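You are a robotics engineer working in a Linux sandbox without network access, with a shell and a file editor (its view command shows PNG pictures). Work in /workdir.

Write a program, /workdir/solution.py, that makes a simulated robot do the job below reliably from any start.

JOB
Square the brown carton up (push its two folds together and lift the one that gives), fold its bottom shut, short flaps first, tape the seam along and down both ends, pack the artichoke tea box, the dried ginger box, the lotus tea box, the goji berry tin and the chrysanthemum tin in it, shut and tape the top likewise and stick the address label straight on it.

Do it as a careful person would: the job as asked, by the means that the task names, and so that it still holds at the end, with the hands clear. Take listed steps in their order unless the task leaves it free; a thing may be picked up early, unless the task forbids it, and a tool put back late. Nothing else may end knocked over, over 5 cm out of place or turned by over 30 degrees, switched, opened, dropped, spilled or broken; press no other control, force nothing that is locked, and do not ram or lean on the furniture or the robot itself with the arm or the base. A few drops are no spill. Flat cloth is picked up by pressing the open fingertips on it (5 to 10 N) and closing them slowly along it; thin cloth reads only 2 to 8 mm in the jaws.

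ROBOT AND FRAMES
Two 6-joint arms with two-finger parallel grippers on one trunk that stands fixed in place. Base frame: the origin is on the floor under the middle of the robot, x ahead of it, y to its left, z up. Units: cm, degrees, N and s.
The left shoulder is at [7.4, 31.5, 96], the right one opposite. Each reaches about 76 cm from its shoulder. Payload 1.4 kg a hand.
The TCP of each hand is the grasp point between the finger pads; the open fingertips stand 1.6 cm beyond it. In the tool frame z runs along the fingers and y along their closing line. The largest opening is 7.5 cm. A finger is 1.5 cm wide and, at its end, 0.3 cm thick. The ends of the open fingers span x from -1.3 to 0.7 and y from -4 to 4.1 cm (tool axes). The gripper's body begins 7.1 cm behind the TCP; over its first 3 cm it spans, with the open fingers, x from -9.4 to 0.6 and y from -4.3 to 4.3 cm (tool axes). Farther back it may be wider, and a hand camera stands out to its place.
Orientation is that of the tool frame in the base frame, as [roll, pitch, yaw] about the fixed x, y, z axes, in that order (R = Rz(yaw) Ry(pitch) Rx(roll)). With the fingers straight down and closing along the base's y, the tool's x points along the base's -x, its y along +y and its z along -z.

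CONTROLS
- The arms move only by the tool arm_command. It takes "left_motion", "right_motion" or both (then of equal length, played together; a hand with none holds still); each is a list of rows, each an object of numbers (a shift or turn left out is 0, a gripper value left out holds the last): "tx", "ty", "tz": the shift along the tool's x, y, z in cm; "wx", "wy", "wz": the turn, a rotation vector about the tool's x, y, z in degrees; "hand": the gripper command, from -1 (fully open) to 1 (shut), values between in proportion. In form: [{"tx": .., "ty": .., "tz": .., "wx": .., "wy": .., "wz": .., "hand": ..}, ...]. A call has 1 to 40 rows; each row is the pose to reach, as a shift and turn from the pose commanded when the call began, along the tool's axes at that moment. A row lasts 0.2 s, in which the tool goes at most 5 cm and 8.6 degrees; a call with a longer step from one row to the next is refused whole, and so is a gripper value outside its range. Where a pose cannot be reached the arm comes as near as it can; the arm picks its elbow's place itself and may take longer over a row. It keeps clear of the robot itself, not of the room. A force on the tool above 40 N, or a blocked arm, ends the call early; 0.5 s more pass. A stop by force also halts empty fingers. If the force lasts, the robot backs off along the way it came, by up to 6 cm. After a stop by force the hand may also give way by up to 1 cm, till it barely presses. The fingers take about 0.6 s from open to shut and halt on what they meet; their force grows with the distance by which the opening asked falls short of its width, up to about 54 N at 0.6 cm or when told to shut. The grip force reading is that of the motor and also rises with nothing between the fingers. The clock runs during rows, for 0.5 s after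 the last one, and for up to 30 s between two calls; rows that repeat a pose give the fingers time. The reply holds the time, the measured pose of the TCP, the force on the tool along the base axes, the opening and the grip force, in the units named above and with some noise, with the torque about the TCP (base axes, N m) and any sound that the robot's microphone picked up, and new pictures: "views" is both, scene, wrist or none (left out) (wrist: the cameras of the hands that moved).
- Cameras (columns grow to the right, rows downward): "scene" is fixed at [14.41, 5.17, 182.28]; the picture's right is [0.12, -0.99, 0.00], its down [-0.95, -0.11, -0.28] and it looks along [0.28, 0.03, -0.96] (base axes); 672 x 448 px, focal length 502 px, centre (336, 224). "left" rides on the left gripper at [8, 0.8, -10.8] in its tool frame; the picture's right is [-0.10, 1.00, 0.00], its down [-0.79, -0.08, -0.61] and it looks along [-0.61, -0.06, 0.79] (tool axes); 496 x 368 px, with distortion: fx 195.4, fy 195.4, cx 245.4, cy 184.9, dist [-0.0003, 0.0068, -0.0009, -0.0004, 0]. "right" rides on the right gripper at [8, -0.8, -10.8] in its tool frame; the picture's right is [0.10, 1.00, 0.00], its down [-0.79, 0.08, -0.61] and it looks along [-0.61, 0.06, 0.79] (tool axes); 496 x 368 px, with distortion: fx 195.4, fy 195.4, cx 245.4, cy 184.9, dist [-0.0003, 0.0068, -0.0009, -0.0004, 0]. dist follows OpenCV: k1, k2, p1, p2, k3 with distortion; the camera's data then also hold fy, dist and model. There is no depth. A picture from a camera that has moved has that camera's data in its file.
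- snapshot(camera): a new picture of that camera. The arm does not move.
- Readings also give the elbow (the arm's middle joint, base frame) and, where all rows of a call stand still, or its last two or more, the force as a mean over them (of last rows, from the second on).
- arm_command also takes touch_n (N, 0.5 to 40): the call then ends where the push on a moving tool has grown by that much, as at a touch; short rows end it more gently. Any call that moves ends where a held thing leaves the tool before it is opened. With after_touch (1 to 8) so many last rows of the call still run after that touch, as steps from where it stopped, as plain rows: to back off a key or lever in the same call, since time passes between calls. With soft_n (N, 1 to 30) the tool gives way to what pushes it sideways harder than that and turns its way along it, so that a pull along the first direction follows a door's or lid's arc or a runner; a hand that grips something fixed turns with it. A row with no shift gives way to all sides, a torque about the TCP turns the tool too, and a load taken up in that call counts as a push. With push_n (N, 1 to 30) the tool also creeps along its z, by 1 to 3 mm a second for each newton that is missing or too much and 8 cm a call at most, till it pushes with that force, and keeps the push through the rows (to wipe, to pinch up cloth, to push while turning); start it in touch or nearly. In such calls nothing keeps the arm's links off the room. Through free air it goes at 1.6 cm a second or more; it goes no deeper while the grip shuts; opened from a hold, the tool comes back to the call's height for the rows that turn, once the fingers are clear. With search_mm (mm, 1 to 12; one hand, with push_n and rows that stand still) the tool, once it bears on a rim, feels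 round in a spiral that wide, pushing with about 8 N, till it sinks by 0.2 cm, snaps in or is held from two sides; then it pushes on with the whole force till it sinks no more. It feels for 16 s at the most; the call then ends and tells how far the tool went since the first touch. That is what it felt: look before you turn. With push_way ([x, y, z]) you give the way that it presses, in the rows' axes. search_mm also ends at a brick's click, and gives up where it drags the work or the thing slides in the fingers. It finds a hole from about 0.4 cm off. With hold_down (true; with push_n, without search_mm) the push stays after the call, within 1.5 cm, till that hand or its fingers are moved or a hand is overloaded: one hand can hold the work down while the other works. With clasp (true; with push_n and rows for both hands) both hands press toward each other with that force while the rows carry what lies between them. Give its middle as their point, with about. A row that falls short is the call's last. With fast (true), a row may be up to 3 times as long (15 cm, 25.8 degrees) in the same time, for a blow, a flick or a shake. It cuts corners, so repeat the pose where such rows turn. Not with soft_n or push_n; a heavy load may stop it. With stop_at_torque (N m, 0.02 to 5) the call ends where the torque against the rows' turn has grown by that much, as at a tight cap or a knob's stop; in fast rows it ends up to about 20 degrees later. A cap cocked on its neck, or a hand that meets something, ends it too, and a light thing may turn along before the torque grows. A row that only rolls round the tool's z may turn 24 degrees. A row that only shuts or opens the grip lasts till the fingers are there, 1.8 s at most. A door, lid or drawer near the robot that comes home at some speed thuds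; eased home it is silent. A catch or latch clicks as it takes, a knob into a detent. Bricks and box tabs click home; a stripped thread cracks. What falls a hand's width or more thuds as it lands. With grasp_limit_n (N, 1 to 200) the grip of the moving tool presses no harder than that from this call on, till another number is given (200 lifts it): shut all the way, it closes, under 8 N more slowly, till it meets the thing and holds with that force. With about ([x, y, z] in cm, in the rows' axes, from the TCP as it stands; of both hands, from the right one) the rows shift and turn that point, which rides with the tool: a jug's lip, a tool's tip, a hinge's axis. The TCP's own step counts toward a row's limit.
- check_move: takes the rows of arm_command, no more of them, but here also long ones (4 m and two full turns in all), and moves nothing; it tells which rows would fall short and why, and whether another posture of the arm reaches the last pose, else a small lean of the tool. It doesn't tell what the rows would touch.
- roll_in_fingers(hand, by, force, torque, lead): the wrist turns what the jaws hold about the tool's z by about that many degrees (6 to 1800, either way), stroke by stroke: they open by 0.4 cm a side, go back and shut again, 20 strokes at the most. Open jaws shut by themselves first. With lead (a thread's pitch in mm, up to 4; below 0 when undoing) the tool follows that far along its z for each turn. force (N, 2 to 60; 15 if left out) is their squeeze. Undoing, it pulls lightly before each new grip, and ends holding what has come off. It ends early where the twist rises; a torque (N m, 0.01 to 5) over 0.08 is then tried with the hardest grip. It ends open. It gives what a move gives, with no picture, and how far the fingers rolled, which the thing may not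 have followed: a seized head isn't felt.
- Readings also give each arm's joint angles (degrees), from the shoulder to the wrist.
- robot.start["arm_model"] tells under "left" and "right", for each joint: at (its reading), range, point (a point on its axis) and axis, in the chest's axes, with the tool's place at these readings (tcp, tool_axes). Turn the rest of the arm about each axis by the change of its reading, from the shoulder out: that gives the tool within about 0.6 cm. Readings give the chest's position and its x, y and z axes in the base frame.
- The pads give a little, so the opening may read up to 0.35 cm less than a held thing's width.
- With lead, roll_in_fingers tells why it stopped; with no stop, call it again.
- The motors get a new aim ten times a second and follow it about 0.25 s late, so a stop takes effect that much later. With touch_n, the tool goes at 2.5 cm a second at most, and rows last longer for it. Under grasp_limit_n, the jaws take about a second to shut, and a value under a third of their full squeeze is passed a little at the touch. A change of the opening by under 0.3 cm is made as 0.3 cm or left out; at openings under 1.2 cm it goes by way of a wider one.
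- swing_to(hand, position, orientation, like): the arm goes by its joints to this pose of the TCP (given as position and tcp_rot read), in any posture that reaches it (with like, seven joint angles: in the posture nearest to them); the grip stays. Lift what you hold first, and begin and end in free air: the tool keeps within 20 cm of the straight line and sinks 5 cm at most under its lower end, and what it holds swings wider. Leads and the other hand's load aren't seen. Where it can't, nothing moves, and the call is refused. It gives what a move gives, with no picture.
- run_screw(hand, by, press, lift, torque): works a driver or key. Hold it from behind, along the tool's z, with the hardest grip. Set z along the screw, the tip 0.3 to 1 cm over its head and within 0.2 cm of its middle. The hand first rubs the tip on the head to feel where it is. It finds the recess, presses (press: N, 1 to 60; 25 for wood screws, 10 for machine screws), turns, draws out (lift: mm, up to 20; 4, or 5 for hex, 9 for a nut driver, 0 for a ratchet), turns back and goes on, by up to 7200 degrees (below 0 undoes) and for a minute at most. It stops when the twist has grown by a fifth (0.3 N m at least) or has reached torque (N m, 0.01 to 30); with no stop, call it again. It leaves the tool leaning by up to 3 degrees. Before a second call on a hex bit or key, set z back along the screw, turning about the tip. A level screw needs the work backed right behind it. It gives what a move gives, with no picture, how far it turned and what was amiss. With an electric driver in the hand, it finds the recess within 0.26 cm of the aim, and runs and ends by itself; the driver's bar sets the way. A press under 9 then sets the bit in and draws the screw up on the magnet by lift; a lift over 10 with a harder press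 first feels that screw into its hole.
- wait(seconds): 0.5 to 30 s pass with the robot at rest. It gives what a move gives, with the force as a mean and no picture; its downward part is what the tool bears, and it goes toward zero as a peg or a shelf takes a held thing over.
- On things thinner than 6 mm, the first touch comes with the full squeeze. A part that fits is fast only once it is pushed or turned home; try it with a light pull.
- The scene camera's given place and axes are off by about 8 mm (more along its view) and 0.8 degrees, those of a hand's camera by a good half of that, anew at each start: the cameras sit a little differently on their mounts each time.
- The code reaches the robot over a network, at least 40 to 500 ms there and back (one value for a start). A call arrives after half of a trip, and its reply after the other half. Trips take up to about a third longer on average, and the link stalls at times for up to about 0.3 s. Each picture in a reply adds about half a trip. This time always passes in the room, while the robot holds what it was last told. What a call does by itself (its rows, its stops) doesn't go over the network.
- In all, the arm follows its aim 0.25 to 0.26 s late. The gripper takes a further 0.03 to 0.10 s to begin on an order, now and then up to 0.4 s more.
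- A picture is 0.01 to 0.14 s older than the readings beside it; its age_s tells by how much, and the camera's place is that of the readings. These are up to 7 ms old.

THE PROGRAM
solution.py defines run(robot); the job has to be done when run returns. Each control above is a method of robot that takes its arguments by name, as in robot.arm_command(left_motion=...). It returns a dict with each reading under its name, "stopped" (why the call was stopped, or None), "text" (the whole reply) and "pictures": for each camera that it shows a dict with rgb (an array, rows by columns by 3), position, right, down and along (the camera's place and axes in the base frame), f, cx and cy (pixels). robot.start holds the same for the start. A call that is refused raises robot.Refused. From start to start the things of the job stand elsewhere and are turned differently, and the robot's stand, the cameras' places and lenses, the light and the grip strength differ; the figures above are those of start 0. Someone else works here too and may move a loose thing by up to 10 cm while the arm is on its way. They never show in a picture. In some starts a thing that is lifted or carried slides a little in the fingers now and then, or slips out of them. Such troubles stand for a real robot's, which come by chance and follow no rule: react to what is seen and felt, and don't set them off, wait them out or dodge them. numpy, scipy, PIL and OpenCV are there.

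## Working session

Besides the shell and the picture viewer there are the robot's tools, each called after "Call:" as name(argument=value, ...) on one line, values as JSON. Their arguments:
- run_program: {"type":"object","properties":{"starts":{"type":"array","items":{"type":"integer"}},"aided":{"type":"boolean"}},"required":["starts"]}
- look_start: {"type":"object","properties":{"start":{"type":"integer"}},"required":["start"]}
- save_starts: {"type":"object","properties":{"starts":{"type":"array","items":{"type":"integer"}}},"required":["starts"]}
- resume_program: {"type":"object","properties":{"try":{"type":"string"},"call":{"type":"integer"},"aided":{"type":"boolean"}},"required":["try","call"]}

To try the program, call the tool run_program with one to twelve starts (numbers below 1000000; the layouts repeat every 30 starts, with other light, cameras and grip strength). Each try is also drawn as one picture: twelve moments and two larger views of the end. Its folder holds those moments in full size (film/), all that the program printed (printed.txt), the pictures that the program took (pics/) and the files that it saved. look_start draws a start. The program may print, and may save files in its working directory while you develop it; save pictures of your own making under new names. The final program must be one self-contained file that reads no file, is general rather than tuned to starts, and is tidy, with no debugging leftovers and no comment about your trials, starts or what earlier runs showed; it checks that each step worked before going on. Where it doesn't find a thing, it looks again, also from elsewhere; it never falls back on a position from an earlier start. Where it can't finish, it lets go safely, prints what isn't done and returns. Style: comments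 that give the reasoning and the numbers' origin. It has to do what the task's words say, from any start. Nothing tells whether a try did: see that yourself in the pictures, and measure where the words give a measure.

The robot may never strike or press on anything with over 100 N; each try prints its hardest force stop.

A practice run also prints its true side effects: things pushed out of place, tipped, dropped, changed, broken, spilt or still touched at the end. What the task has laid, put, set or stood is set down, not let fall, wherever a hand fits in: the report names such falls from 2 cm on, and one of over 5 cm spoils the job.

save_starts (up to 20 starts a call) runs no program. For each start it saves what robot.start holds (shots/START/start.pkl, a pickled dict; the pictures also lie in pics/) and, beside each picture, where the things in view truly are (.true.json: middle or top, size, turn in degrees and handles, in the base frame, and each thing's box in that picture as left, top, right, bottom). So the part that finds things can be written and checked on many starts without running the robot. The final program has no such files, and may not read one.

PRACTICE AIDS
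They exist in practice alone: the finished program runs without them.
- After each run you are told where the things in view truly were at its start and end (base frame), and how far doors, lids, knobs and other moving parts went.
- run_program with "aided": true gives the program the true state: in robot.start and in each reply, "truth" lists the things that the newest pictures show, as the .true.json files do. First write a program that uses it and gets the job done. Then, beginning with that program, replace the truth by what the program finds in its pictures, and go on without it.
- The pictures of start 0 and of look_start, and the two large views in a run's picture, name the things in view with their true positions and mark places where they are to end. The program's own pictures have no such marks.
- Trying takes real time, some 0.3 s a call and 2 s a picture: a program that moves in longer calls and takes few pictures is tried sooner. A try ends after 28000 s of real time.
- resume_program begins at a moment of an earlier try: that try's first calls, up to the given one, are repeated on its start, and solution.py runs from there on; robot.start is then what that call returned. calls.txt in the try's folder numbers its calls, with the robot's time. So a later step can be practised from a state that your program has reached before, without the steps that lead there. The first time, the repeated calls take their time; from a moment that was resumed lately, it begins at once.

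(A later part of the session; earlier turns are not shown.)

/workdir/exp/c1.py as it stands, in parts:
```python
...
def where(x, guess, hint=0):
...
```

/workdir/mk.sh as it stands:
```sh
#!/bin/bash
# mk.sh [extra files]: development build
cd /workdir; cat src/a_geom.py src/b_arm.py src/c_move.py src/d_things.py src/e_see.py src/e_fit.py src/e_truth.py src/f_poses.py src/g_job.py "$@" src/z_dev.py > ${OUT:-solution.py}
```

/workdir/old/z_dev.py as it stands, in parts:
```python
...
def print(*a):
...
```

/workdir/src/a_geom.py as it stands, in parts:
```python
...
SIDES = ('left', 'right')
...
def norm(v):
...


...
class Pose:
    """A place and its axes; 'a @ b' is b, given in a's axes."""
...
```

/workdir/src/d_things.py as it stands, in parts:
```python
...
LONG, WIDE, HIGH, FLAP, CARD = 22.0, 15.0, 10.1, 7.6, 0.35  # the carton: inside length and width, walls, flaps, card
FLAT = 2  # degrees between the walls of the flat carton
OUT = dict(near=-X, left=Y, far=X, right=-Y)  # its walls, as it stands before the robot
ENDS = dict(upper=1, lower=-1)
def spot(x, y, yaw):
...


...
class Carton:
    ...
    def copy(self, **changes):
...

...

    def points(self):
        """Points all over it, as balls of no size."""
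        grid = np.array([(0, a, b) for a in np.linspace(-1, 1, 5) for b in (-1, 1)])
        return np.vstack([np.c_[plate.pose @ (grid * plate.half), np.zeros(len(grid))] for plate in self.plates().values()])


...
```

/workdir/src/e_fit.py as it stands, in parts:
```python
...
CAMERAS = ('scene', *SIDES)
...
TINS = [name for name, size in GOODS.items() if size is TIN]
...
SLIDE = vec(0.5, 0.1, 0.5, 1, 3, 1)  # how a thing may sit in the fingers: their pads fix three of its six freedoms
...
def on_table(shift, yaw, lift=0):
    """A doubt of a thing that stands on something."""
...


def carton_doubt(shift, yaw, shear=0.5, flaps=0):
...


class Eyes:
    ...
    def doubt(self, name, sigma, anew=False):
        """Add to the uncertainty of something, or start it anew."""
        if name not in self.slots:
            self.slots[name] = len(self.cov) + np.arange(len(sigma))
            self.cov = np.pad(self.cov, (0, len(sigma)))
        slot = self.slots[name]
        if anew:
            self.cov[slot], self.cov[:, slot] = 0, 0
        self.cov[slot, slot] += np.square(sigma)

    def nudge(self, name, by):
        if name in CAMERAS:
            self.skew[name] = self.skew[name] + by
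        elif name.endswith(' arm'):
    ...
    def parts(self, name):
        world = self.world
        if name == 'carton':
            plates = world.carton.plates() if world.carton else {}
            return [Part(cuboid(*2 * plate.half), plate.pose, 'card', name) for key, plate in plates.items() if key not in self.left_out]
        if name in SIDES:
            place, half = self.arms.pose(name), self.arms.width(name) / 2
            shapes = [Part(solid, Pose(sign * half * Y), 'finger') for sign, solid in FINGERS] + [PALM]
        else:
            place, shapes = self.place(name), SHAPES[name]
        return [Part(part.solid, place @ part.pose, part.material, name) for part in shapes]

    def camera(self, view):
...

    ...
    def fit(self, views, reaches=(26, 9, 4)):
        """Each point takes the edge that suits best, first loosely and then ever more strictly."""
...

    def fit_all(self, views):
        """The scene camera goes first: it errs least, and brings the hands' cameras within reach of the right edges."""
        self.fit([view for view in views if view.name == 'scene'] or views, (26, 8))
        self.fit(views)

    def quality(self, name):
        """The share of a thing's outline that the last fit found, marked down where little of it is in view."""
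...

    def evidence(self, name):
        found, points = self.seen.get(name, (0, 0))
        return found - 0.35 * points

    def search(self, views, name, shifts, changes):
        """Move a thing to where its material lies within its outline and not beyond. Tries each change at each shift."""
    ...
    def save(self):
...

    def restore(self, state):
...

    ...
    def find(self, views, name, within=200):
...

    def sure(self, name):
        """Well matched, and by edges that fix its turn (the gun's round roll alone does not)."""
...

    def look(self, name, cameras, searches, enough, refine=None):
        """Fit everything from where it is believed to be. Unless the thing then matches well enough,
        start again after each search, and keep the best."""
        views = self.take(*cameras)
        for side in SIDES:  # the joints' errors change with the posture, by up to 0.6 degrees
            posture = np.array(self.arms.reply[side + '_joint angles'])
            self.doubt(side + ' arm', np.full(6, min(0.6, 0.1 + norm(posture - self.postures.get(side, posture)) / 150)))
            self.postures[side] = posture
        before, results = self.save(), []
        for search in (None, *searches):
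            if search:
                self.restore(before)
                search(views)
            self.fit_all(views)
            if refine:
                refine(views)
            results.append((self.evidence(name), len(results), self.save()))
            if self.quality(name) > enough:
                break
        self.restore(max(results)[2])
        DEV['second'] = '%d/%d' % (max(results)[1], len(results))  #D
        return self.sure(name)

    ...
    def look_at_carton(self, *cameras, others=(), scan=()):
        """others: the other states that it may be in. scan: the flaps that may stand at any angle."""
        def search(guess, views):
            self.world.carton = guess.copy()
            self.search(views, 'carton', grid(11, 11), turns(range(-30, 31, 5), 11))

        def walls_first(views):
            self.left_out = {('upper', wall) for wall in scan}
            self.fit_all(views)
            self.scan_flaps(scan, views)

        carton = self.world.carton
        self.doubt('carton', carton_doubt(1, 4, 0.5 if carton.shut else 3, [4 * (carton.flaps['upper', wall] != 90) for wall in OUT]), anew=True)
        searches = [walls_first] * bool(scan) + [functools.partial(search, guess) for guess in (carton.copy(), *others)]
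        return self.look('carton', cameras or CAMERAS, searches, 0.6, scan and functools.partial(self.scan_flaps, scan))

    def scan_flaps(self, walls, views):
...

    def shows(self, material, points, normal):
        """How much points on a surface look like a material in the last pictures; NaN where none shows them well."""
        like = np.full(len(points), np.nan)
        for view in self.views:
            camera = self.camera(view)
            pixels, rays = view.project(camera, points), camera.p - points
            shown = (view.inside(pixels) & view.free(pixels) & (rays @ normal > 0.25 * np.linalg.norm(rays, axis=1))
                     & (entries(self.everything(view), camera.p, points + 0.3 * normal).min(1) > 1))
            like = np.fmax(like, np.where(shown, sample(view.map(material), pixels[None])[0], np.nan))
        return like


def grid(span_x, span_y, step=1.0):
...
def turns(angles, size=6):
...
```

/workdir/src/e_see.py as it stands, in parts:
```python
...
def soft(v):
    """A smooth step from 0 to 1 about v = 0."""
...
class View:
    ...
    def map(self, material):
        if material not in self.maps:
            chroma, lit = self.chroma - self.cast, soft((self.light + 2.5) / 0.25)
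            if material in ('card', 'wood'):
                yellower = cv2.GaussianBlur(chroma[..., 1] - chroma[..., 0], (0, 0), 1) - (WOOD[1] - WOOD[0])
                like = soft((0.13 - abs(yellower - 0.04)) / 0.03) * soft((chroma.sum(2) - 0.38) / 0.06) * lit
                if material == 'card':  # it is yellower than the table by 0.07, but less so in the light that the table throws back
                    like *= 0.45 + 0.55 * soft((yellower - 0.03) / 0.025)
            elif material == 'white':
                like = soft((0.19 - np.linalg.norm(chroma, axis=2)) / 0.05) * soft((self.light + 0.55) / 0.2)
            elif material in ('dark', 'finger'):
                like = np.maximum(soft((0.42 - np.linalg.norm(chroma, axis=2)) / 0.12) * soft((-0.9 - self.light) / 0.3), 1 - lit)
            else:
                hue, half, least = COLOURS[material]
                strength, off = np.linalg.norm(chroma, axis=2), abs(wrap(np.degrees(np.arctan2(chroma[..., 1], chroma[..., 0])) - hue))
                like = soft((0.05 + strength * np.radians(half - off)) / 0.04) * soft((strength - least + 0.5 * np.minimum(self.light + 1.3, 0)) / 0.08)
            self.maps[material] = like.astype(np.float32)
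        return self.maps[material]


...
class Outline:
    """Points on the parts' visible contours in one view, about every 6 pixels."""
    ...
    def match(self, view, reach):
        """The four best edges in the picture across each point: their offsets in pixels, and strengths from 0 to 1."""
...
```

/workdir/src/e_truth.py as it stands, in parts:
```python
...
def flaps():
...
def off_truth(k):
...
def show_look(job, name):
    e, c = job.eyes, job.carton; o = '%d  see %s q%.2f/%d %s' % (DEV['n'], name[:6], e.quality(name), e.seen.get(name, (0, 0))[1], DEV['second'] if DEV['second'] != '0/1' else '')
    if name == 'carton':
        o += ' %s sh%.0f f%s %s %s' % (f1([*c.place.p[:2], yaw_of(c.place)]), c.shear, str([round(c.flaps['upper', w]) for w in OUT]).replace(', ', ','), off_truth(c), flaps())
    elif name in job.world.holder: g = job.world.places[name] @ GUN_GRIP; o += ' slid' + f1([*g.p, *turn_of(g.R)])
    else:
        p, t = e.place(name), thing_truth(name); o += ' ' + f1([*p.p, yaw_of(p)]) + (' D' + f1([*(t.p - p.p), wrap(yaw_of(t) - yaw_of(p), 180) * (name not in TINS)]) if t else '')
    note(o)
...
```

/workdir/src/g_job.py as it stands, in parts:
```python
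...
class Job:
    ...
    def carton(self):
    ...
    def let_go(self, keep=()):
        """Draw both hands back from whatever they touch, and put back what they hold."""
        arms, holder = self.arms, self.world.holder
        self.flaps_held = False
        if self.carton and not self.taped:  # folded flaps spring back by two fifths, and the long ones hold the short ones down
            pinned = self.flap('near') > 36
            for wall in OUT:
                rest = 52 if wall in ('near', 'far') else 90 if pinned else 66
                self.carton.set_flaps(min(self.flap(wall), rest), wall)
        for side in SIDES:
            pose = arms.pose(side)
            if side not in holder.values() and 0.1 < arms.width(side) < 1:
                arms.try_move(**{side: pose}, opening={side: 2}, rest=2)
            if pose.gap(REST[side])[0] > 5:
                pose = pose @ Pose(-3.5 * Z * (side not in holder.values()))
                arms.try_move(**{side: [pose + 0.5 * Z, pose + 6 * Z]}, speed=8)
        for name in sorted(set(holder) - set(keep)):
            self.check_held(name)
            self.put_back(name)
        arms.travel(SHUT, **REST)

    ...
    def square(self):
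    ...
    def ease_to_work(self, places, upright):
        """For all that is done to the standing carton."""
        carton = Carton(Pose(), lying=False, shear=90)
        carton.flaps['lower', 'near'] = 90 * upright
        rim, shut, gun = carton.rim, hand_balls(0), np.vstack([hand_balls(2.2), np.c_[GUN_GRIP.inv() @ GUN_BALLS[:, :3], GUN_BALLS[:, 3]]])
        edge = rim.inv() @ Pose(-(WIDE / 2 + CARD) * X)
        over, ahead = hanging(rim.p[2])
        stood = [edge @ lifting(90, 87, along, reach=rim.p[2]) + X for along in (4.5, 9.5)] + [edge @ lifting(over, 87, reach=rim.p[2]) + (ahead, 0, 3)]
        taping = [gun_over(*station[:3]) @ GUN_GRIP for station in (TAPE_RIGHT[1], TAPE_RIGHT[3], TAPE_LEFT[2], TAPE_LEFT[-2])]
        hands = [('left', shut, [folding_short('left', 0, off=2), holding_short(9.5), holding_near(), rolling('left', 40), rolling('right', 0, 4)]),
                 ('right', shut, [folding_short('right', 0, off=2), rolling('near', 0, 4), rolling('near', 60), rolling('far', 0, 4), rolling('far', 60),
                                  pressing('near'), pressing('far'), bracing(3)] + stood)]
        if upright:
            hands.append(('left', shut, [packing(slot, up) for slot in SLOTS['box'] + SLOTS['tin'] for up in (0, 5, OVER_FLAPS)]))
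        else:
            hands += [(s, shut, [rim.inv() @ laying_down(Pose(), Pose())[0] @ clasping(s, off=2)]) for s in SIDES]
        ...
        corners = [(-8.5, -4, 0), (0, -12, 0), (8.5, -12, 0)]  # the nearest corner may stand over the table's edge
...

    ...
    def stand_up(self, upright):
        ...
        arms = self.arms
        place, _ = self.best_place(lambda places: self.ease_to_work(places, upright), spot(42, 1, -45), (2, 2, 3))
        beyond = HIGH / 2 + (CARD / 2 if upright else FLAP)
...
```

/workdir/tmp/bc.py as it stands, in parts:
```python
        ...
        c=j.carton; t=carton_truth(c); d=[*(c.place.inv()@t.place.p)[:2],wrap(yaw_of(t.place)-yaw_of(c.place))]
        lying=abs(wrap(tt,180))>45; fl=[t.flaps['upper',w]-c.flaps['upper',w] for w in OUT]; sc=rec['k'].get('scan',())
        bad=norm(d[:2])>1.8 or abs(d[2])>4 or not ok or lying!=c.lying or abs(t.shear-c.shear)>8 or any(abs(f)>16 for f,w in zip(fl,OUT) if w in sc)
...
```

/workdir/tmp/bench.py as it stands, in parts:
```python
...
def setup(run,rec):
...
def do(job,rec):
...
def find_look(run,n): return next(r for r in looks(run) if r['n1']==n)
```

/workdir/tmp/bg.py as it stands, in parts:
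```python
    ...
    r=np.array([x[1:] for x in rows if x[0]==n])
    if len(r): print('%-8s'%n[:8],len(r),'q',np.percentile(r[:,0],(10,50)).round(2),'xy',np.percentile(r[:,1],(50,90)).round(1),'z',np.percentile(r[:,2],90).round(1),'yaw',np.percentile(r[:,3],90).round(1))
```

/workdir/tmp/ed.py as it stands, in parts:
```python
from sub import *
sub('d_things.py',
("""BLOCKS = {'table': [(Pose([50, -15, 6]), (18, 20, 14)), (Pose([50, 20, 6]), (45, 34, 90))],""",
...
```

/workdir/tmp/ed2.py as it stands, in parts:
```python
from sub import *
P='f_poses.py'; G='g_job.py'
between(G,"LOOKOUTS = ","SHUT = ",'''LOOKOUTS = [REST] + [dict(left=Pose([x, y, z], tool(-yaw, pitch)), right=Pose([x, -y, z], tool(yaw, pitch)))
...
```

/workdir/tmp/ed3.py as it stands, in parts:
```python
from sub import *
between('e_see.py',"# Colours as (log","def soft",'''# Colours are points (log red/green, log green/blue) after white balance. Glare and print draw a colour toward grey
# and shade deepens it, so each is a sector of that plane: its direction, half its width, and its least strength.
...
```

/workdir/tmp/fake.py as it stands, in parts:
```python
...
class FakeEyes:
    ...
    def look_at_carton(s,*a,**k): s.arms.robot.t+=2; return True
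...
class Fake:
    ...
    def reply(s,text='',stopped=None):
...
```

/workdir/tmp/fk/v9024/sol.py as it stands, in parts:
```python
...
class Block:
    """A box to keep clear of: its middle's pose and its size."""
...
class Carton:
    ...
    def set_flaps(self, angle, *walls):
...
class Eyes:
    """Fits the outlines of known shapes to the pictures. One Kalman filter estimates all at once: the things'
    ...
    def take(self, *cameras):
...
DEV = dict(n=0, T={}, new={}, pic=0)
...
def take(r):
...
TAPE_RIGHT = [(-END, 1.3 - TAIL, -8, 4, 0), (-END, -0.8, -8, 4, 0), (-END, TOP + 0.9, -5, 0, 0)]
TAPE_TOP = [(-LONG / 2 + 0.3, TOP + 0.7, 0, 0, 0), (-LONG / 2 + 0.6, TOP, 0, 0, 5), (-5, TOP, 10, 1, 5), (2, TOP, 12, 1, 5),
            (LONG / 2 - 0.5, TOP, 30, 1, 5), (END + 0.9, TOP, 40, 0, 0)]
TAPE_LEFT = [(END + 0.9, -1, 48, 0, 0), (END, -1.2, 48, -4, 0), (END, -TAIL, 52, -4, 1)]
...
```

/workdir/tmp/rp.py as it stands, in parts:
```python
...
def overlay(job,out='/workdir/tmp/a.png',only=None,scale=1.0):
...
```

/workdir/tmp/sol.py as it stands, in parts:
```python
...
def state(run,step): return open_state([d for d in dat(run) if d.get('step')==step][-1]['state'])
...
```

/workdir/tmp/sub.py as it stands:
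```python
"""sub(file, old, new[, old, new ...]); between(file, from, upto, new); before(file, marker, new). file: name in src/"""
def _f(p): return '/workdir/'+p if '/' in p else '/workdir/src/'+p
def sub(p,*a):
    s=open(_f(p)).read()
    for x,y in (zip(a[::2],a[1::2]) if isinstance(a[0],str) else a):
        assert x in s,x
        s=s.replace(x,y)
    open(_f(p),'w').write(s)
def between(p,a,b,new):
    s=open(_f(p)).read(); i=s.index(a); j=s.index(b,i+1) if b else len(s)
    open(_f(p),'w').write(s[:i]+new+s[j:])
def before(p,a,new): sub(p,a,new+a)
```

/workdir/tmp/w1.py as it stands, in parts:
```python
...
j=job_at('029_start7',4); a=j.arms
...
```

```bash
cd /workdir/tmp && sed -i 's/lying=abs(wrap(tt,180))>45/lying=abs(wrap(tt,180))<45/' bc.py && python3 - <<'EOF'
from sub import *
sub('g_job.py', "(TAPE_RIGHT[1], TAPE_RIGHT[3], TAPE_LEFT[2], TAPE_LEFT[-2])]", "(TAPE_RIGHT[1], TAPE_RIGHT[3], TAPE_LEFT[2], *TAPE_LEFT[-3:-1])]")
print(open('/workdir/src/g_job.py').read().count('for station in (TAPE_RIGHT[1]'))
EOF
grep -n "taping = " ../src/g_job.py; python3 - <<'EOF'
exec(open('/workdir/tmp/sol.py').read())
for i,s in enumerate(TAPE_RIGHT+TAPE_TOP+TAPE_LEFT): print(i,np.round(s,1))
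EOF
python3 w6.py 031_start13 0 "[(41.2,-4.5,-49.3)]"; sed -n '/^== 2/,/^== 3/p' f1.txt | head -3;  grep -n "place" f1.txt | sed -n '31,36p'
```

```text
1
375:        taping = [gun_over(*station[:3]) @ GUN_GRIP for station in (TAPE_RIGHT[1], TAPE_RIGHT[3], TAPE_LEFT[2], *TAPE_LEFT[-3:-1])]
0 [-11.    3.9  12.    0.    0.   16. ]
1 [-14.3   2.4   6.    0.    0.   10. ]
2 [-14.3  -1.    0.    0.    0.   12. ]
3 [-14.3  -4.5  -8.    0.    0.   12. ]
4 [-12.6  -4.5  -8.    0.    0.    3. ]
5 [-12.6  -4.5  -8.    4.    0.    4. ]
6 [-12.6  -0.8  -8.    4.    0.    4. ]
7 [-12.6   2.6   2.    0.    0.    5. ]
8 [-10.7   2.4   6.    0.    0.    6. ]
9 [-10.4   1.4   6.    0.    5.    5. ]
10 [-5.   1.4 10.   1.   5.   5. ]
11 [ 2.   1.4 20.   1.   5.   6. ]
12 [ 5.   1.4 32.   1.   5.   8. ]
13 [ 8.   1.4 46.   0.5  5.   8. ]
14 [10.4  1.4 56.   0.   4.   8. ]
15 [13.5  1.4 68.   0.   0.   8. ]
16 [13.5 -1.  80.   0.   0.   8. ]
17 [12.6 -1.2 84.  -5.   0.   4. ]
18 [12.6 -5.5 86.  -5.   1.   4. ]
19 [12.6 -5.7 86.  -5.   1.   0.5]
20 [15.1 -5.5 86.   0.   0.   8. ]
21 [15.6  7.  45.   0.   0.  16. ]
[20.21350735 52.67748117 74.        ]
(41.2, -4.5, -49.3) tape20:1x43x31=-2.1 tape18:1x43x31=-2.1 tape19:1x43x31=-2.1 tape17:1x43x31=-0.3 tape16:1x43x31=0.2 L0:j3=1.4
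== 2 standing it bottom up: call 24, clock 58, cpu 1.0
place (43.3 0.6 -40.5) ease 1.8
== 3 folding the bottom shut: call 33, clock 81, cpu 2.0
117:   >> 6  CLEAR drag_into_place:1689 r 11x8x0=0.0
118:   >> 7  CLEAR drag_into_place:1690 r 11x8x0=0.0
119:place (46.2 -4.9 -7.0) ease 1.8
121:place (43.2 0.9 -36.8) ease 1.8
125:place view ease 3.8
126:place view ease 4.1
```

```bash
cd /workdir/tmp && python3 - <<'EOF'
from sub import *
sub('g_job.py', "spot(42, 1, -45), (2, 2, 3))", "spot(42, 1, -38), (2, 2, 4))")
sub('d_things.py', '''    def points(self):
        """Points all over it''', '''    def as_seen(self):
        """The same with one lid for the flaps of an end that is shut, as its seam hardly shows."""
        plates = self.plates()
        for end, sign in ENDS.items():
            if all(self.flaps[end, wall] == 90 for wall in OUT):
                plates = {key: plate for key, plate in plates.items() if key[0] != end}
                plates[end] = Block(self.pose @ Pose(sign * HIGH / 2 * Z), (WIDE + 2 * CARD, LONG + CARD, CARD))
        return plates

    def points(self):
        """Points all over it''')
sub('e_fit.py', "plates = world.carton.plates() if world.carton else {}", "plates = world.carton.as_seen() if world.carton else {}")
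sub('e_see.py', '''                    like *= 0.45 + 0.55 * soft((yellower - 0.03) / 0.025)
''', '''                    like = np.maximum(like * (0.45 + 0.55 * soft((yellower - 0.03) / 0.025)), self.map('orange'))  # or it is taped
''')
sub('e_fit.py', '''    def fit_all(self, views):
        """The scene camera goes first: it errs least, and brings the hands' cameras within reach of the right edges."""
        self.fit([view for view in views if view.name == 'scene'] or views, (26, 8))
        self.fit(views)
''', '''    def fit_all(self, views, reach=26):
        """The scene camera goes first: it errs least, and brings the hands' cameras within reach of the right edges."""
        self.fit([view for view in views if view.name == 'scene'] or views, (reach, 5))
        self.fit(views, (max(reach, 14), 8, 4))
''', '''    def evidence(self, name):
        found, points = self.seen.get(name, (0, 0))
        return found - 0.35 * points
''', '''    def evidence(self):
        return sum(found - 0.35 * points for found, points in self.seen.values())
''', '''        """Fit everything from where it is believed to be. Unless the thing then matches well enough,
        start again after each search, and keep the best."""''', '''        """Fit everything from where it is believed to be, to the nearest edges and then to farther ones too. Unless the
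        thing then matches well enough, start again after each search. Keep the best; what a search finds has to be clearly better."""''',
'''        for search in (None, *searches):
            if search:
                self.restore(before)
                search(views)
            self.fit_all(views)
            if refine:
                refine(views)
            results.append((self.evidence(name), len(results), self.save()))
            if self.quality(name) > enough:
                break
        self.restore(max(results)[2])
''', '''        for search, reach in [(None, 6), (None, 26)] + [(search, 14) for search in searches]:
            if search and self.quality(name) > enough:
                break
            self.restore(before)
            if search:
                search(views)
            self.fit_all(views, reach)
            if refine:
                refine(views)
            results.append((self.evidence() - 0.06 * self.seen.get(name, (0, 0))[1] * bool(search), len(results), self.save()))
            self.restore(max(results)[2])
''', '''        return self.look('carton', cameras or CAMERAS, searches, 0.6, scan and functools.partial(self.scan_flaps, scan))
''', '''        found = self.look('carton', cameras or CAMERAS, searches, 0.62, scan and functools.partial(self.scan_flaps, scan))
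        self.settle(self.slots['carton'][7:])  # the hands will move the flaps
        return found
''', '''        slot = self.slots[name]
        if anew:
            self.cov[slot], self.cov[:, slot] = 0, 0
        self.cov[slot, slot] += np.square(sigma)
''', '''        slot = self.slots[name]
        if anew:
            self.settle(slot)
        self.cov[slot, slot] += np.square(sigma)

    def settle(self, slot):
        self.cov[slot], self.cov[:, slot] = 0, 0
''')
EOF
cat > both.sh <<'EOF'
#!/bin/bash
cd /workdir; f=$1; shift; (python3 tmp/$f 0 "$@" > tmp/c0.txt 2>&1 & python3 tmp/$f 1 "$@" > tmp/c1.txt 2>&1; wait); cat tmp/c0.txt tmp/c1.txt | grep -v "^replay" | cut -c1-150 | head -${N:-60}
EOF
chmod +x both.sh; sed -i "s/DEV\['second'\] if DEV\['second'\] != '0\/1' else ''/DEV['second'] if DEV['second'][-1] != '2' else ''/" ../src/e_truth.py; S="range(7,12)" ./both.sh bc.py a
```

```text
13 348 s8 q0.44/324 1/4 (1.9 0.2 0.7) sh-1 [-15, -2, 18, 0] 4 prior 2.3 NO 
24 403 s9 q0.57/211 1/4 (0.0 1.8 -0.4) sh1 [-47, -3, -45, -3] 2 prior 2.9  
step 7 32 bad 0 q [0.67 0.69 0.74] xy [0.7 1.2] yaw 1.1
step 8 17 bad 1 q [0.44 0.68 0.74] xy [0.8 1.2] yaw 1.5
step 9 14 bad 1 q [0.57 0.67 0.77] xy [1.  1.3] yaw 0.9
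step 10 5 bad 0 q [0.66 0.67 0.7 ] xy [1.  1.1] yaw 0.8
step 11 5 bad 0 q [0.55 0.55 0.57] xy [0.8 0.9] yaw 1.5
t/look 2.3
step 7 28 bad 0 q [0.61 0.67 0.71] xy [0.6 1. ] yaw 1.4
step 8 26 bad 0 q [0.62 0.71 0.75] xy [0.6 1. ] yaw 1.6
step 9 22 bad 0 q [0.66 0.7  0.77] xy [0.6 0.8] yaw 1.2
step 10 13 bad 0 q [0.6  0.61 0.66] xy [0.5 0.8] yaw 1.4
t/look 2.0
```

```bash
cd /workdir/tmp && cat > ol.py <<'EOF'
"""ol.py RUN n [RUN n ...]: overlays of recorded looks redone with the present code -> tmp/a.png"""
exec(open('/workdir/tmp/sol.py').read()); exec(open('/workdir/tmp/bench.py').read())
ims=[]
for R,n in zip(sys.argv[1::2],sys.argv[2::2]):
    R=R if '_' in R else '031_start'+R; rec=find_look(R,int(n)); j=setup(R,rec); ok=do(j,rec); DEV['T'].update(rec['T']); name='carton' if 'carton' in rec['kind'] else rec['a'][0]
    print(R,n,ok,DEV['second'],{k[:6]:'%.2f/%d'%(j.eyes.quality(k),v[1]) for k,v in j.eyes.seen.items()},[round(j.carton.flaps['upper',w]) for w in OUT],flaps())
    overlay(j); ims.append(cv2.imread('/workdir/tmp/a.png'))
w=max(i.shape[1] for i in ims); cv2.imwrite('/workdir/tmp/a.png',np.vstack([np.pad(i,((0,0),(0,w-i.shape[1]),(0,0))) for i in ims]))
EOF
python3 ol.py 24 511 13 348 24 403
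```

```text
031_start24 511 True 1/3 {'table': '0.83/284', 'addres': '0.96/104', 'instru': '0.89/115', 'left': '0.82/18', 'tape g': '0.54/45', 'right': '0.82/18', 'label ': '0.93/101', 'carton': '0.57/226'} [90, 90, 90, 90] 
031_start13 348 False 1/4 {'table': '0.92/314', 'addres': '0.93/61', 'instru': '0.82/92', 'left': '0.82/18', 'tape g': '0.85/119', 'right': '0.83/19', 'label ': '0.92/77', 'carton': '0.44/324'} [14, 2, -26, 16] ftf=-8 rtf=16
031_start24 403 True 1/4 {'table': '0.93/178', 'addres': '0.89/32', 'instru': '0.73/141', 'left': '0.72/19', 'tape g': '0.76/134', 'right': '0.74/38', 'label ': '0.82/30', 'carton': '0.57/211'} [90, 90, 90, 90] btf=43 rtf=87 ltf=87 ftf=45
```

View /workdir/tmp/a.png

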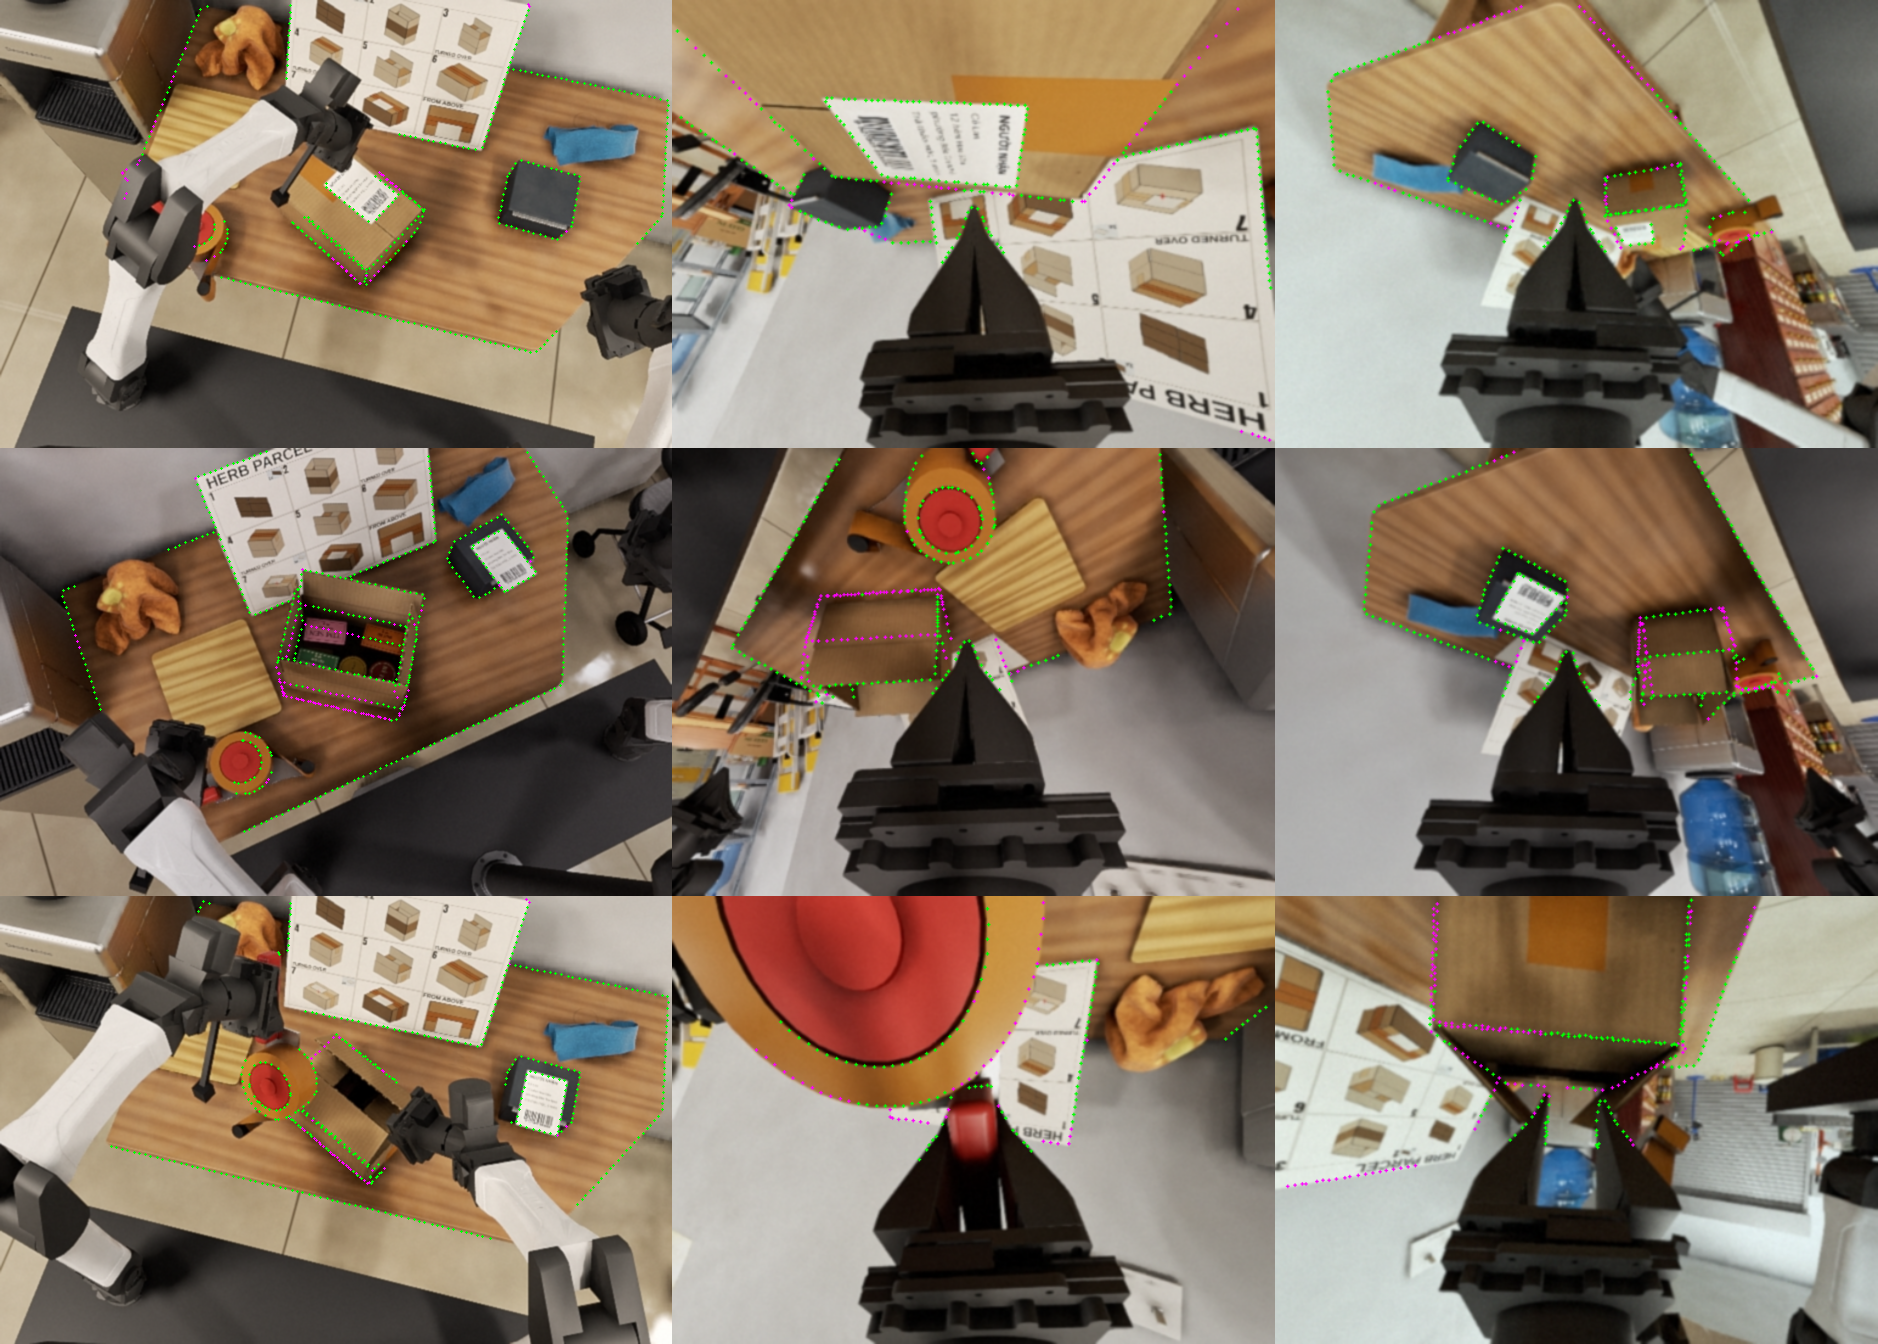

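```bash
cd /workdir && grep -n "^tape\|TROUBLE" runs/031_start24/log.txt | cut -c1-150; cd tmp; cat > t6.py <<'EOF'
exec(open('/workdir/tmp/sol.py').read()); exec(open('/workdir/tmp/bench.py').read())
for R,n,fl in (('24',403,dict(near=48,far=48)),('17',437,dict(near=48,far=48)),('19',132,dict(near=52)),('18',130,dict(near=52)),('24',375,dict(near=48,far=48)),('0',135,dict(near=48,far=48)),('0',104,dict(near=52))):
    R='031_start'+R; rec=find_look(R,n); out=[]
    for alt in (0,1):
        j=setup(R,rec); e=j.eyes
        if alt:
            for w,a in fl.items(): j.carton.set_flaps(a,w)
        e.look_at_carton(); DEV['T'].update(rec['T'])
        out.append('%s ev%.0f q%.2f/%d %s %s'%(DEV['second'],e.evidence(),e.quality('carton'),e.seen['carton'][1],[round(j.carton.flaps['upper',w]) for w in OUT],off_truth(j.carton)))
    print(R[9:],n,*out,flaps(),sep=' | ')
j=setup('031_start24',find_look('031_start24',479)); j.eyes.take(*CAMERAS); 
cv2.imwrite('/workdir/tmp/a.png',np.hstack([cv2.resize(np.clip(v.rgb-6,0,255).astype(np.uint8)[...,::-1][(slice(120,320),slice(250,470)) if v.name=='scene' else (slice(0,250),slice(100,400))],(550,500)) for v in j.eyes.views]))
EOF
python3 t6.py
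```

```text
76:tape 9999999999999999888999 999999 999999
77:tape ok True
129:TROUBLE the carton is not as expected
178:TROUBLE the tape does not hold the flaps
195:TROUBLE an arm was held up
202:tape 0000000999900000019999 ?11121 000000
203:tape ok False
219:TROUBLE the carton is not as expected
222:TROUBLE the carton is not as expected
225:TROUBLE the carton is not as expected
24 | 403 | 1/3 ev338 q0.57/211 [90, 90, 90, 90] D(0.0 1.8 -0.4) t90 | 1/2 ev364 q0.66/233 [43, 90, 44, 90] D(0.0 1.2 -0.1) t90 | btf=43 rtf=87 ltf=87 ftf=45
17 | 437 | 2/3 ev459 q0.70/192 [90, 90, 82, 90] D(0.4 -0.5 0.3) t90 | 2/3 ev455 q0.71/173 [51, 90, 41, 90] D(0.5 -0.5 0.3) t90 | btf=53 ftf=42 rtf=88
19 | 132 | 1/2 ev430 q0.64/305 [53, 90, 51, 90] D(-1.1 0.3 1.7) t90 | 1/2 ev430 q0.64/305 [53, 90, 51, 90] D(-1.1 0.3 1.7) t90 | rbf=88 bbf=53 fbf=53 lbf=88
18 | 130 | 1/2 ev420 q0.72/267 [54, 90, 51, 90] D(-0.6 0.0 -0.4) t90 | 1/2 ev420 q0.72/267 [54, 90, 51, 90] D(-0.6 0.0 -0.4) t90 | bbf=53 fbf=53
24 | 375 | 0/2 ev353 q0.76/268 [90, 90, 90, 90] D(-0.1 0.8 1.3) t90 | 1/3 ev273 q0.53/259 [56, 90, 46, 90] D(-0.1 0.7 1.4) t90 | 
0 | 135 | 1/2 ev374 q0.81/188 [90, 90, 90, 90] D(-0.3 0.2 0.6) t90 | 0/3 ev345 q0.61/232 [57, 90, 56, 90] D(-0.3 0.2 0.6) t90 | 
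0 | 104 | 1/2 ev459 q0.78/347 [90, 90, -5, 90] D(-0.2 0.2 0.5) t90 | 1/2 ev402 q0.65/325 [55, 90, -5, 90] D(-0.3 0.1 0.4) t90 | bbf=-5
```

View /workdir/tmp/a.png

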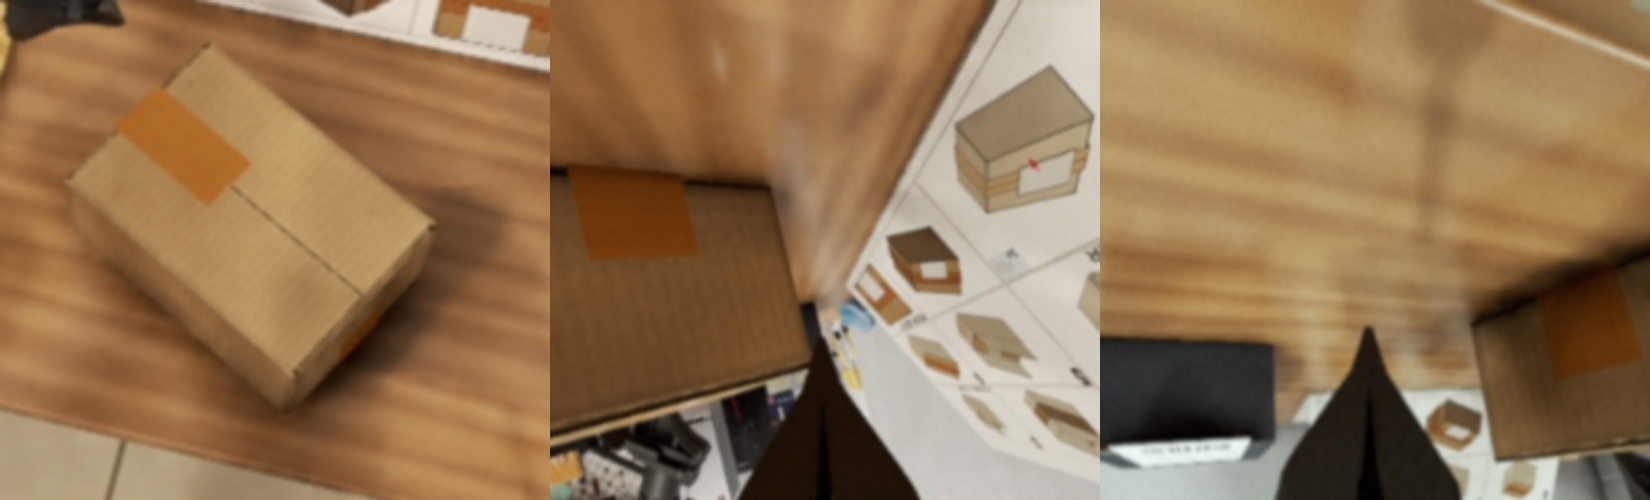

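```bash
cd /workdir/tmp && python3 - <<'EOF'
from sub import *
import re
s=open('/workdir/src/e_fit.py').read()
a=s.index('    def look(self, name, cameras, searches'); b=s.index('    def shows(self')
s=s[:a]+'''    def look(self, name, cameras, enough, searches, guesses=()):
        """Fit everything from where it is believed to be, first to the nearest edges and then to farther ones too, and
        again after each guess. Unless the thing then matches well enough, also after each search. Keep the best."""
        views = self.take(*cameras)
        for side in SIDES:  # the joints' errors change with the posture, by up to 0.6 degrees
            posture = np.array(self.arms.reply[side + '_joint angles'])
            self.doubt(side + ' arm', np.full(6, min(0.6, 0.1 + norm(posture - self.postures.get(side, posture)) / 150)))
            self.postures[side] = posture
        before, results = self.save(), []
        for change, reach in [(None, 6), (None, 26)] + [(change, 14) for change in (*guesses, *searches)]:
            if change in searches and self.quality(name) > enough:
                break
            self.restore(before)
            if change:
                change(views)
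            self.fit_all(views, reach)
            handicap = 0.06 * self.seen.get(name, (0, 0))[1] * (change in searches)  # things mostly stay where they are
            results.append((self.evidence() - handicap, len(results), self.save()))
            self.restore(max(results)[2])
        DEV['second'] = '%d/%d' % (max(results)[1], len(results))  #D
        return self.sure(name)

    def look_at(self, name, *cameras, within=15):
        """Someone may have moved it by 10 cm."""
        self.doubt(name, on_table(0.7, 5 * (name not in TINS)))
        return self.look(name, cameras, 0.86, [lambda views: self.find(views, name, within)])

    def look_at_held(self, name, *cameras):
        slides = np.array([(x, 0, z, 0, angle, 0) for x in range(-3, 4) for z in (-1, 0, 1) for angle in range(-24, 25, 8)], float)
        self.doubt(name, SLIDE, anew=True)
        return self.look(name, cameras, 0.6, [lambda views: self.search(views, name, np.zeros((1, 3)), slides)])

    def look_at_carton(self, *cameras, others=(), scan=()):
        """others: the other states that it may be in. scan: the flaps that may stand at any angle."""
        def suppose(state, views, search=False):
            self.world.carton = state.copy()
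            self.doubt('carton', carton_doubt(1, 4, 0.5 if state.shut else 3, [4 * (state.flaps['upper', wall] != 90) for wall in OUT]), anew=True)
            if search:
                self.search(views, 'carton', grid(11, 11), turns(range(-30, 31, 5), 11))

        carton, guesses = self.world.carton.copy(), []
        if scan:
            sprung = carton.copy()
            sprung.set_flaps(SPRUNG, *[wall for wall in ('near', 'far') if wall in scan and carton.flaps['upper', wall] > 72])
            guesses = [functools.partial(self.scan_flaps, scan)] + [functools.partial(suppose, sprung)] * (sprung.flaps != carton.flaps)
        suppose(carton, [])
        found = self.look('carton', cameras or CAMERAS, 0.62, [functools.partial(suppose, state, search=True) for state in (carton, *others)], guesses)
        self.settle(self.slots['carton'][7:])  # the hands will move the flaps
        return found

    def scan_flaps(self, walls, views):
        """Fit the carton without these flaps, and then try each at every angle."""
        def score(wall, angle):
            flaps['upper', wall], total = angle, 0
            for view in views:
                outline = Outline(view, self.camera(view), self.parts('carton'))
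                offsets, strengths = outline.match(view, 6)
                total += (np.minimum((strengths * np.exp(-(offsets / 3.5) ** 2)).max(1) / 0.35, 1) - 0.35) @ np.where(outline.inner, 0.3, 1)
            return total

        self.world.carton.set_flaps(0, *walls)
        self.left_out = {('upper', wall) for wall in walls}
        self.fit_all(views, 14)
        flaps = self.world.carton.flaps
        for wall in walls:
            self.left_out.discard(('upper', wall))
            flaps['upper', wall] = max(range(-14, 91, 8), key=functools.partial(score, wall))
        self.settle(self.slots['carton'][7:])
        self.doubt('carton', carton_doubt(0.3, 1, 0, [4 * (flaps['upper', wall] != 90) for wall in OUT]))

'''+s[b:]
open('/workdir/src/e_fit.py','w').write(s)
sub('d_things.py', "FLAT = 2  #", "SPRUNG = 52  # degrees that a folded long flap keeps when it is let go\nFLAT = 2  #")
sub('g_job.py', "rest = 52 if", "rest = SPRUNG if")
EOF
sed -i "s/if len(r): print/if len(r): print/" bg.py; ./both.sh bc.py a
```

```text
0 324 s7 q0.69/290 2/3 (-0.2 0.0 0.5) sh-1 [1, -2, -98, 5] 4 prior 0.5  
13 348 s8 q0.44/324 1/4 (1.9 0.2 0.7) sh-1 [-15, -2, 18, 0] 4 prior 2.3 NO 
18 130 s4 q0.70/295 2/3 (-0.6 0.0 -0.5) sh-0 [-31, 19, 2, 8] 4 prior 0.8  
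2 191 s5 q0.47/355 3/6 (12.2 -1.4 -2.4) sh-1 [0, 0, 0, 0] 0 prior 14.8 NO LYING
2 205 s5 q0.43/415 0/6 (12.2 -1.3 -2.6) sh-2 [-2, -4, 2, 7] 0 prior 12.2 NO LYING
2 217 s5 q0.50/324 1/6 (12.2 -1.3 -2.7) sh-1 [-4, -3, -6, 8] 0 prior 12.2  LYING
2 239 s5 q0.52/390 0/3 (12.2 -1.3 -2.4) sh-3 [-7, -2, -2, -3] 0 prior 12.3  LYING
24 479 s9 q0.73/359 2/4 (-0.0 0.9 0.4) sh-0 [0, 0, 68, 0] 2 prior 0.9  
step 1 34 bad 0 q [0.67 0.68 0.72] xy [0.6 0.9] yaw 1.3
step 2 12 bad 0 q [0.67 0.68 0.69] xy [0.5 1.1] yaw 1.7
step 3 36 bad 0 q [0.65 0.69 0.74] xy [0.6 1.3] yaw 2.1
step 4 32 bad 1 q [0.59 0.72 0.78] xy [0.6 1.5] yaw 1.9
step 5 15 bad 4 q [0.43 0.49 0.74] xy [ 0.8 12.3] yaw 2.5
step 6 10 bad 0 q [0.69 0.71 0.73] xy [0.5 1.1] yaw 0.8
step 7 32 bad 1 q [0.66 0.69 0.74] xy [0.7 1.2] yaw 1.1
step 8 17 bad 1 q [0.44 0.68 0.74] xy [0.7 1.2] yaw 1.5
step 9 14 bad 1 q [0.65 0.67 0.77] xy [1.  1.2] yaw 0.9
step 10 5 bad 0 q [0.66 0.67 0.7 ] xy [1.  1.1] yaw 0.8
step 11 5 bad 0 q [0.55 0.55 0.57] xy [0.8 0.9] yaw 1.5
t/look 2.5
1 360 s8 q0.68/323 3/4 (-0.5 0.3 1.2) sh-1 [-17, -2, 0, 1] 4 prior 1.8  
17 449 s9 q0.71/318 2/3 (0.6 -0.4 -0.3) sh1 [1, 13, -48, 8] 4 prior 0.7  
19 136 s4 q0.49/311 1/3 (-1.2 0.2 2.2) sh-0 [-40, -2, 0, -2] 0 prior 1.1 NO 
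19 148 s4 q0.48/314 0/3 (-1.3 0.1 2.6) sh-0 [-40, -2, 0, -2] 0 prior 1.2 NO 
step 1 40 bad 0 q [0.63 0.67 0.74] xy [0.4 0.8] yaw 1.5
step 2 12 bad 0 q [0.62 0.64 0.69] xy [0.5 0.9] yaw 1.3
step 3 36 bad 0 q [0.57 0.66 0.72] xy [0.5 1.2] yaw 2.1
step 4 29 bad 2 q [0.48 0.67 0.79] xy [0.5 1.2] yaw 1.8
step 5 10 bad 0 q [0.7  0.74 0.78] xy [0.6 0.8] yaw 1.1
step 6 10 bad 0 q [0.67 0.67 0.73] xy [0.6 0.9] yaw 0.8
step 7 28 bad 0 q [0.61 0.67 0.71] xy [0.6 1. ] yaw 1.4
step 8 26 bad 1 q [0.62 0.69 0.75] xy [0.5 1. ] yaw 1.6
step 9 22 bad 1 q [0.66 0.7  0.76] xy [0.6 0.8] yaw 1.2
step 10 13 bad 0 q [0.6  0.61 0.66] xy [0.5 0.8] yaw 1.4
t/look 2.4
```

```bash
cd /workdir/tmp && cat > t7.py <<'EOF'
exec(open('/workdir/tmp/sol.py').read()); exec(open('/workdir/tmp/bench.py').read())
ev=Eyes.evidence; H=[]
def evidence(s):
    c=s.world.carton; H.append('ev%.0f c%.2f/%d %s %s %s'%(ev(s),s.quality('carton'),s.seen['carton'][1],[round(c.flaps['upper',w]) for w in OUT],'L' if c.lying else 'S',off_truth(c)[:-4])+' '+' '.join('%s%.0f/%.0f'%(k[:2],*v) for k,v in sorted(s.seen.items()) if k!='carton')); return ev(s)
Eyes.evidence=evidence
for R,n in zip(sys.argv[1::2],sys.argv[2::2]):
    R='031_start'+R; rec=find_look(R,int(n)); j=setup(R,rec); H.clear(); do(j,rec); DEV['T'].update(rec['T']); print(R,n,flaps()); print('\n'.join(H))
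EOF
python3 t7.py 0 324 24 479 18 130 17 449 2 191 1 360 | cut -c1-200
```

```text
031_start0 324 ftf=-8
ev380 c0.75/272 [-1, 4, -8, -7] S D(-0.3 -0.0 0.4) ad50/50 ar17/33 in103/110 la55/59 le17/17 ri20/20 ta249/329 ta22/142
ev381 c0.75/272 [-1, 4, -8, -7] S D(-0.3 -0.0 0.3) ad50/50 ar17/33 in103/109 la55/59 le18/18 ri19/19 ta248/329 ta25/143
ev386 c0.69/290 [-1, 3, 90, -7] S D(-0.2 0.0 0.5) ad51/51 ar16/33 in105/111 la57/60 le16/16 ri20/20 ta261/329 ta23/139
031_start24 479 
ev363 c0.76/332 [90, 90, 90, 90] S D(0.0 0.9 0.4) ad28/28 in89/118 la51/54 le11/20 ri13/17 ta145/169 ta48/54
ev355 c0.74/328 [90, 90, 90, 90] S D(0.0 0.9 0.4) ad29/29 in88/116 la52/55 le11/20 ri13/17 ta144/170 ta48/54
ev366 c0.73/359 [90, 90, 22, 90] S D(-0.0 0.9 0.4) ad28/28 in91/117 la54/58 le10/19 ri13/17 ta146/171 ta45/51
ev356 c0.71/351 [54, 90, 57, 90] S D(0.0 0.8 0.3) ad28/28 in91/117 la53/57 le11/20 ri13/17 ta146/169 ta47/52
031_start18 130 bbf=53 fbf=53
ev419 c0.72/267 [54, 90, 51, 90] S D(-0.6 -0.0 -0.3) ad51/51 ar28/33 ch18/23 dr34/35 go21/26 in86/96 la61/71 le18/18 lo39/41 ri18/18 ta249/318 ta7/169
ev420 c0.72/267 [54, 90, 51, 90] S D(-0.6 0.0 -0.4) ad51/51 ar29/34 ch18/22 dr34/35 go23/26 in86/96 la60/71 le19/19 lo40/42 ri17/17 ta252/320 ta8/170
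ev423 c0.70/295 [84, 70, 51, 81] S D(-0.6 0.0 -0.5) ad52/53 ar28/33 ch20/24 dr34/35 go18/25 in87/97 la62/72 le18/18 lo38/41 ri16/16 ta250/320 ta7/166
031_start17 449 btf=53 ftf=42 rtf=88
ev555 c0.72/280 [51, 90, 51, 90] S D(0.6 -0.4 -0.5) ad62/62 in91/102 la74/74 le19/19 ri17/17 ta306/316 ta141/157
ev561 c0.74/280 [51, 90, 41, 90] S D(0.6 -0.4 -0.5) ad61/62 in90/101 la75/76 le20/20 ri16/16 ta307/317 ta142/155
ev568 c0.71/318 [52, 76, 90, 81] S D(0.6 -0.4 -0.3) ad62/62 in91/101 la74/76 le19/20 ri18/18 ta309/319 ta143/156
031_start2 191 
ev120 c0.15/442 [0, -1, 2, 1] L D(-14.9 -0.8 -26.9)  ar19/20 ch33/35 go8/10 in116/158 la20/26 le18/18 lo27/30 ri12/18 ta104/152 ta22/22
ev137 c0.18/425 [1, -4, 2, 3] L D(-14.3 1.7 -32.9)  ar17/17 ch33/33 go8/11 in121/162 la19/20 le18/18 lo20/33 ri12/17 ta109/154 ta25/26
ev253 c0.31/352 [1, -1, 1, 2] L D(-3.4 -1.3 -34.6)  ad25/25 ar19/23 ch43/44 dr0/2 go11/16 in162/203 la34/51 le19/19 lo25/37 ri12/18 ta102/137 ta24/24
ev316 c0.47/355 [90, 90, 90, 90] S D(12.2 -1.4 -2.4)  ad25/25 ar19/24 ch41/46 dr0/1 go13/19 in162/204 la33/51 le18/18 lo31/32 ri12/18 ta102/134 ta25/25
ev288 c0.40/347 [90, 90, 90, 90] S D(12.2 -1.1 -2.4)  ad25/25 ar19/21 ch42/45 dr0/2 go12/16 in161/203 la32/52 le18/18 lo31/36 ri10/16 ta99/128 ta23/23
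ev253 c0.31/352 [1, -1, 1, 2] L D(-3.4 -1.3 -34.6)  ad25/25 ar19/23 ch43/44 dr0/2 go11/16 in162/203 la34/51 le19/19 lo25/37 ri12/18 ta102/137 ta24/24
031_start1 360 ftf=-9 rtf=17
ev444 c0.36/339 [16, 1, -17, 16] S D(1.9 0.3 1.5) ad61/65 in82/92 la78/87 le20/20 ri20/20 ta325/343 ta124/151
ev502 c0.55/321 [5, 1, -17, 16] S D(0.5 0.3 0.8) ad61/64 in79/90 la77/86 le18/18 ri18/18 ta321/340 ta130/155
ev470 c0.44/338 [7, 1, -19, 16] S D(0.8 0.3 3.1) ad64/66 in80/90 la77/87 le19/19 ri19/19 ta319/341 ta131/152
ev544 c0.68/323 [16, 0, -9, 16] S D(-0.5 0.3 1.2) ad61/65 in81/90 la77/86 le22/22 ri20/20 ta322/345 ta129/160
```

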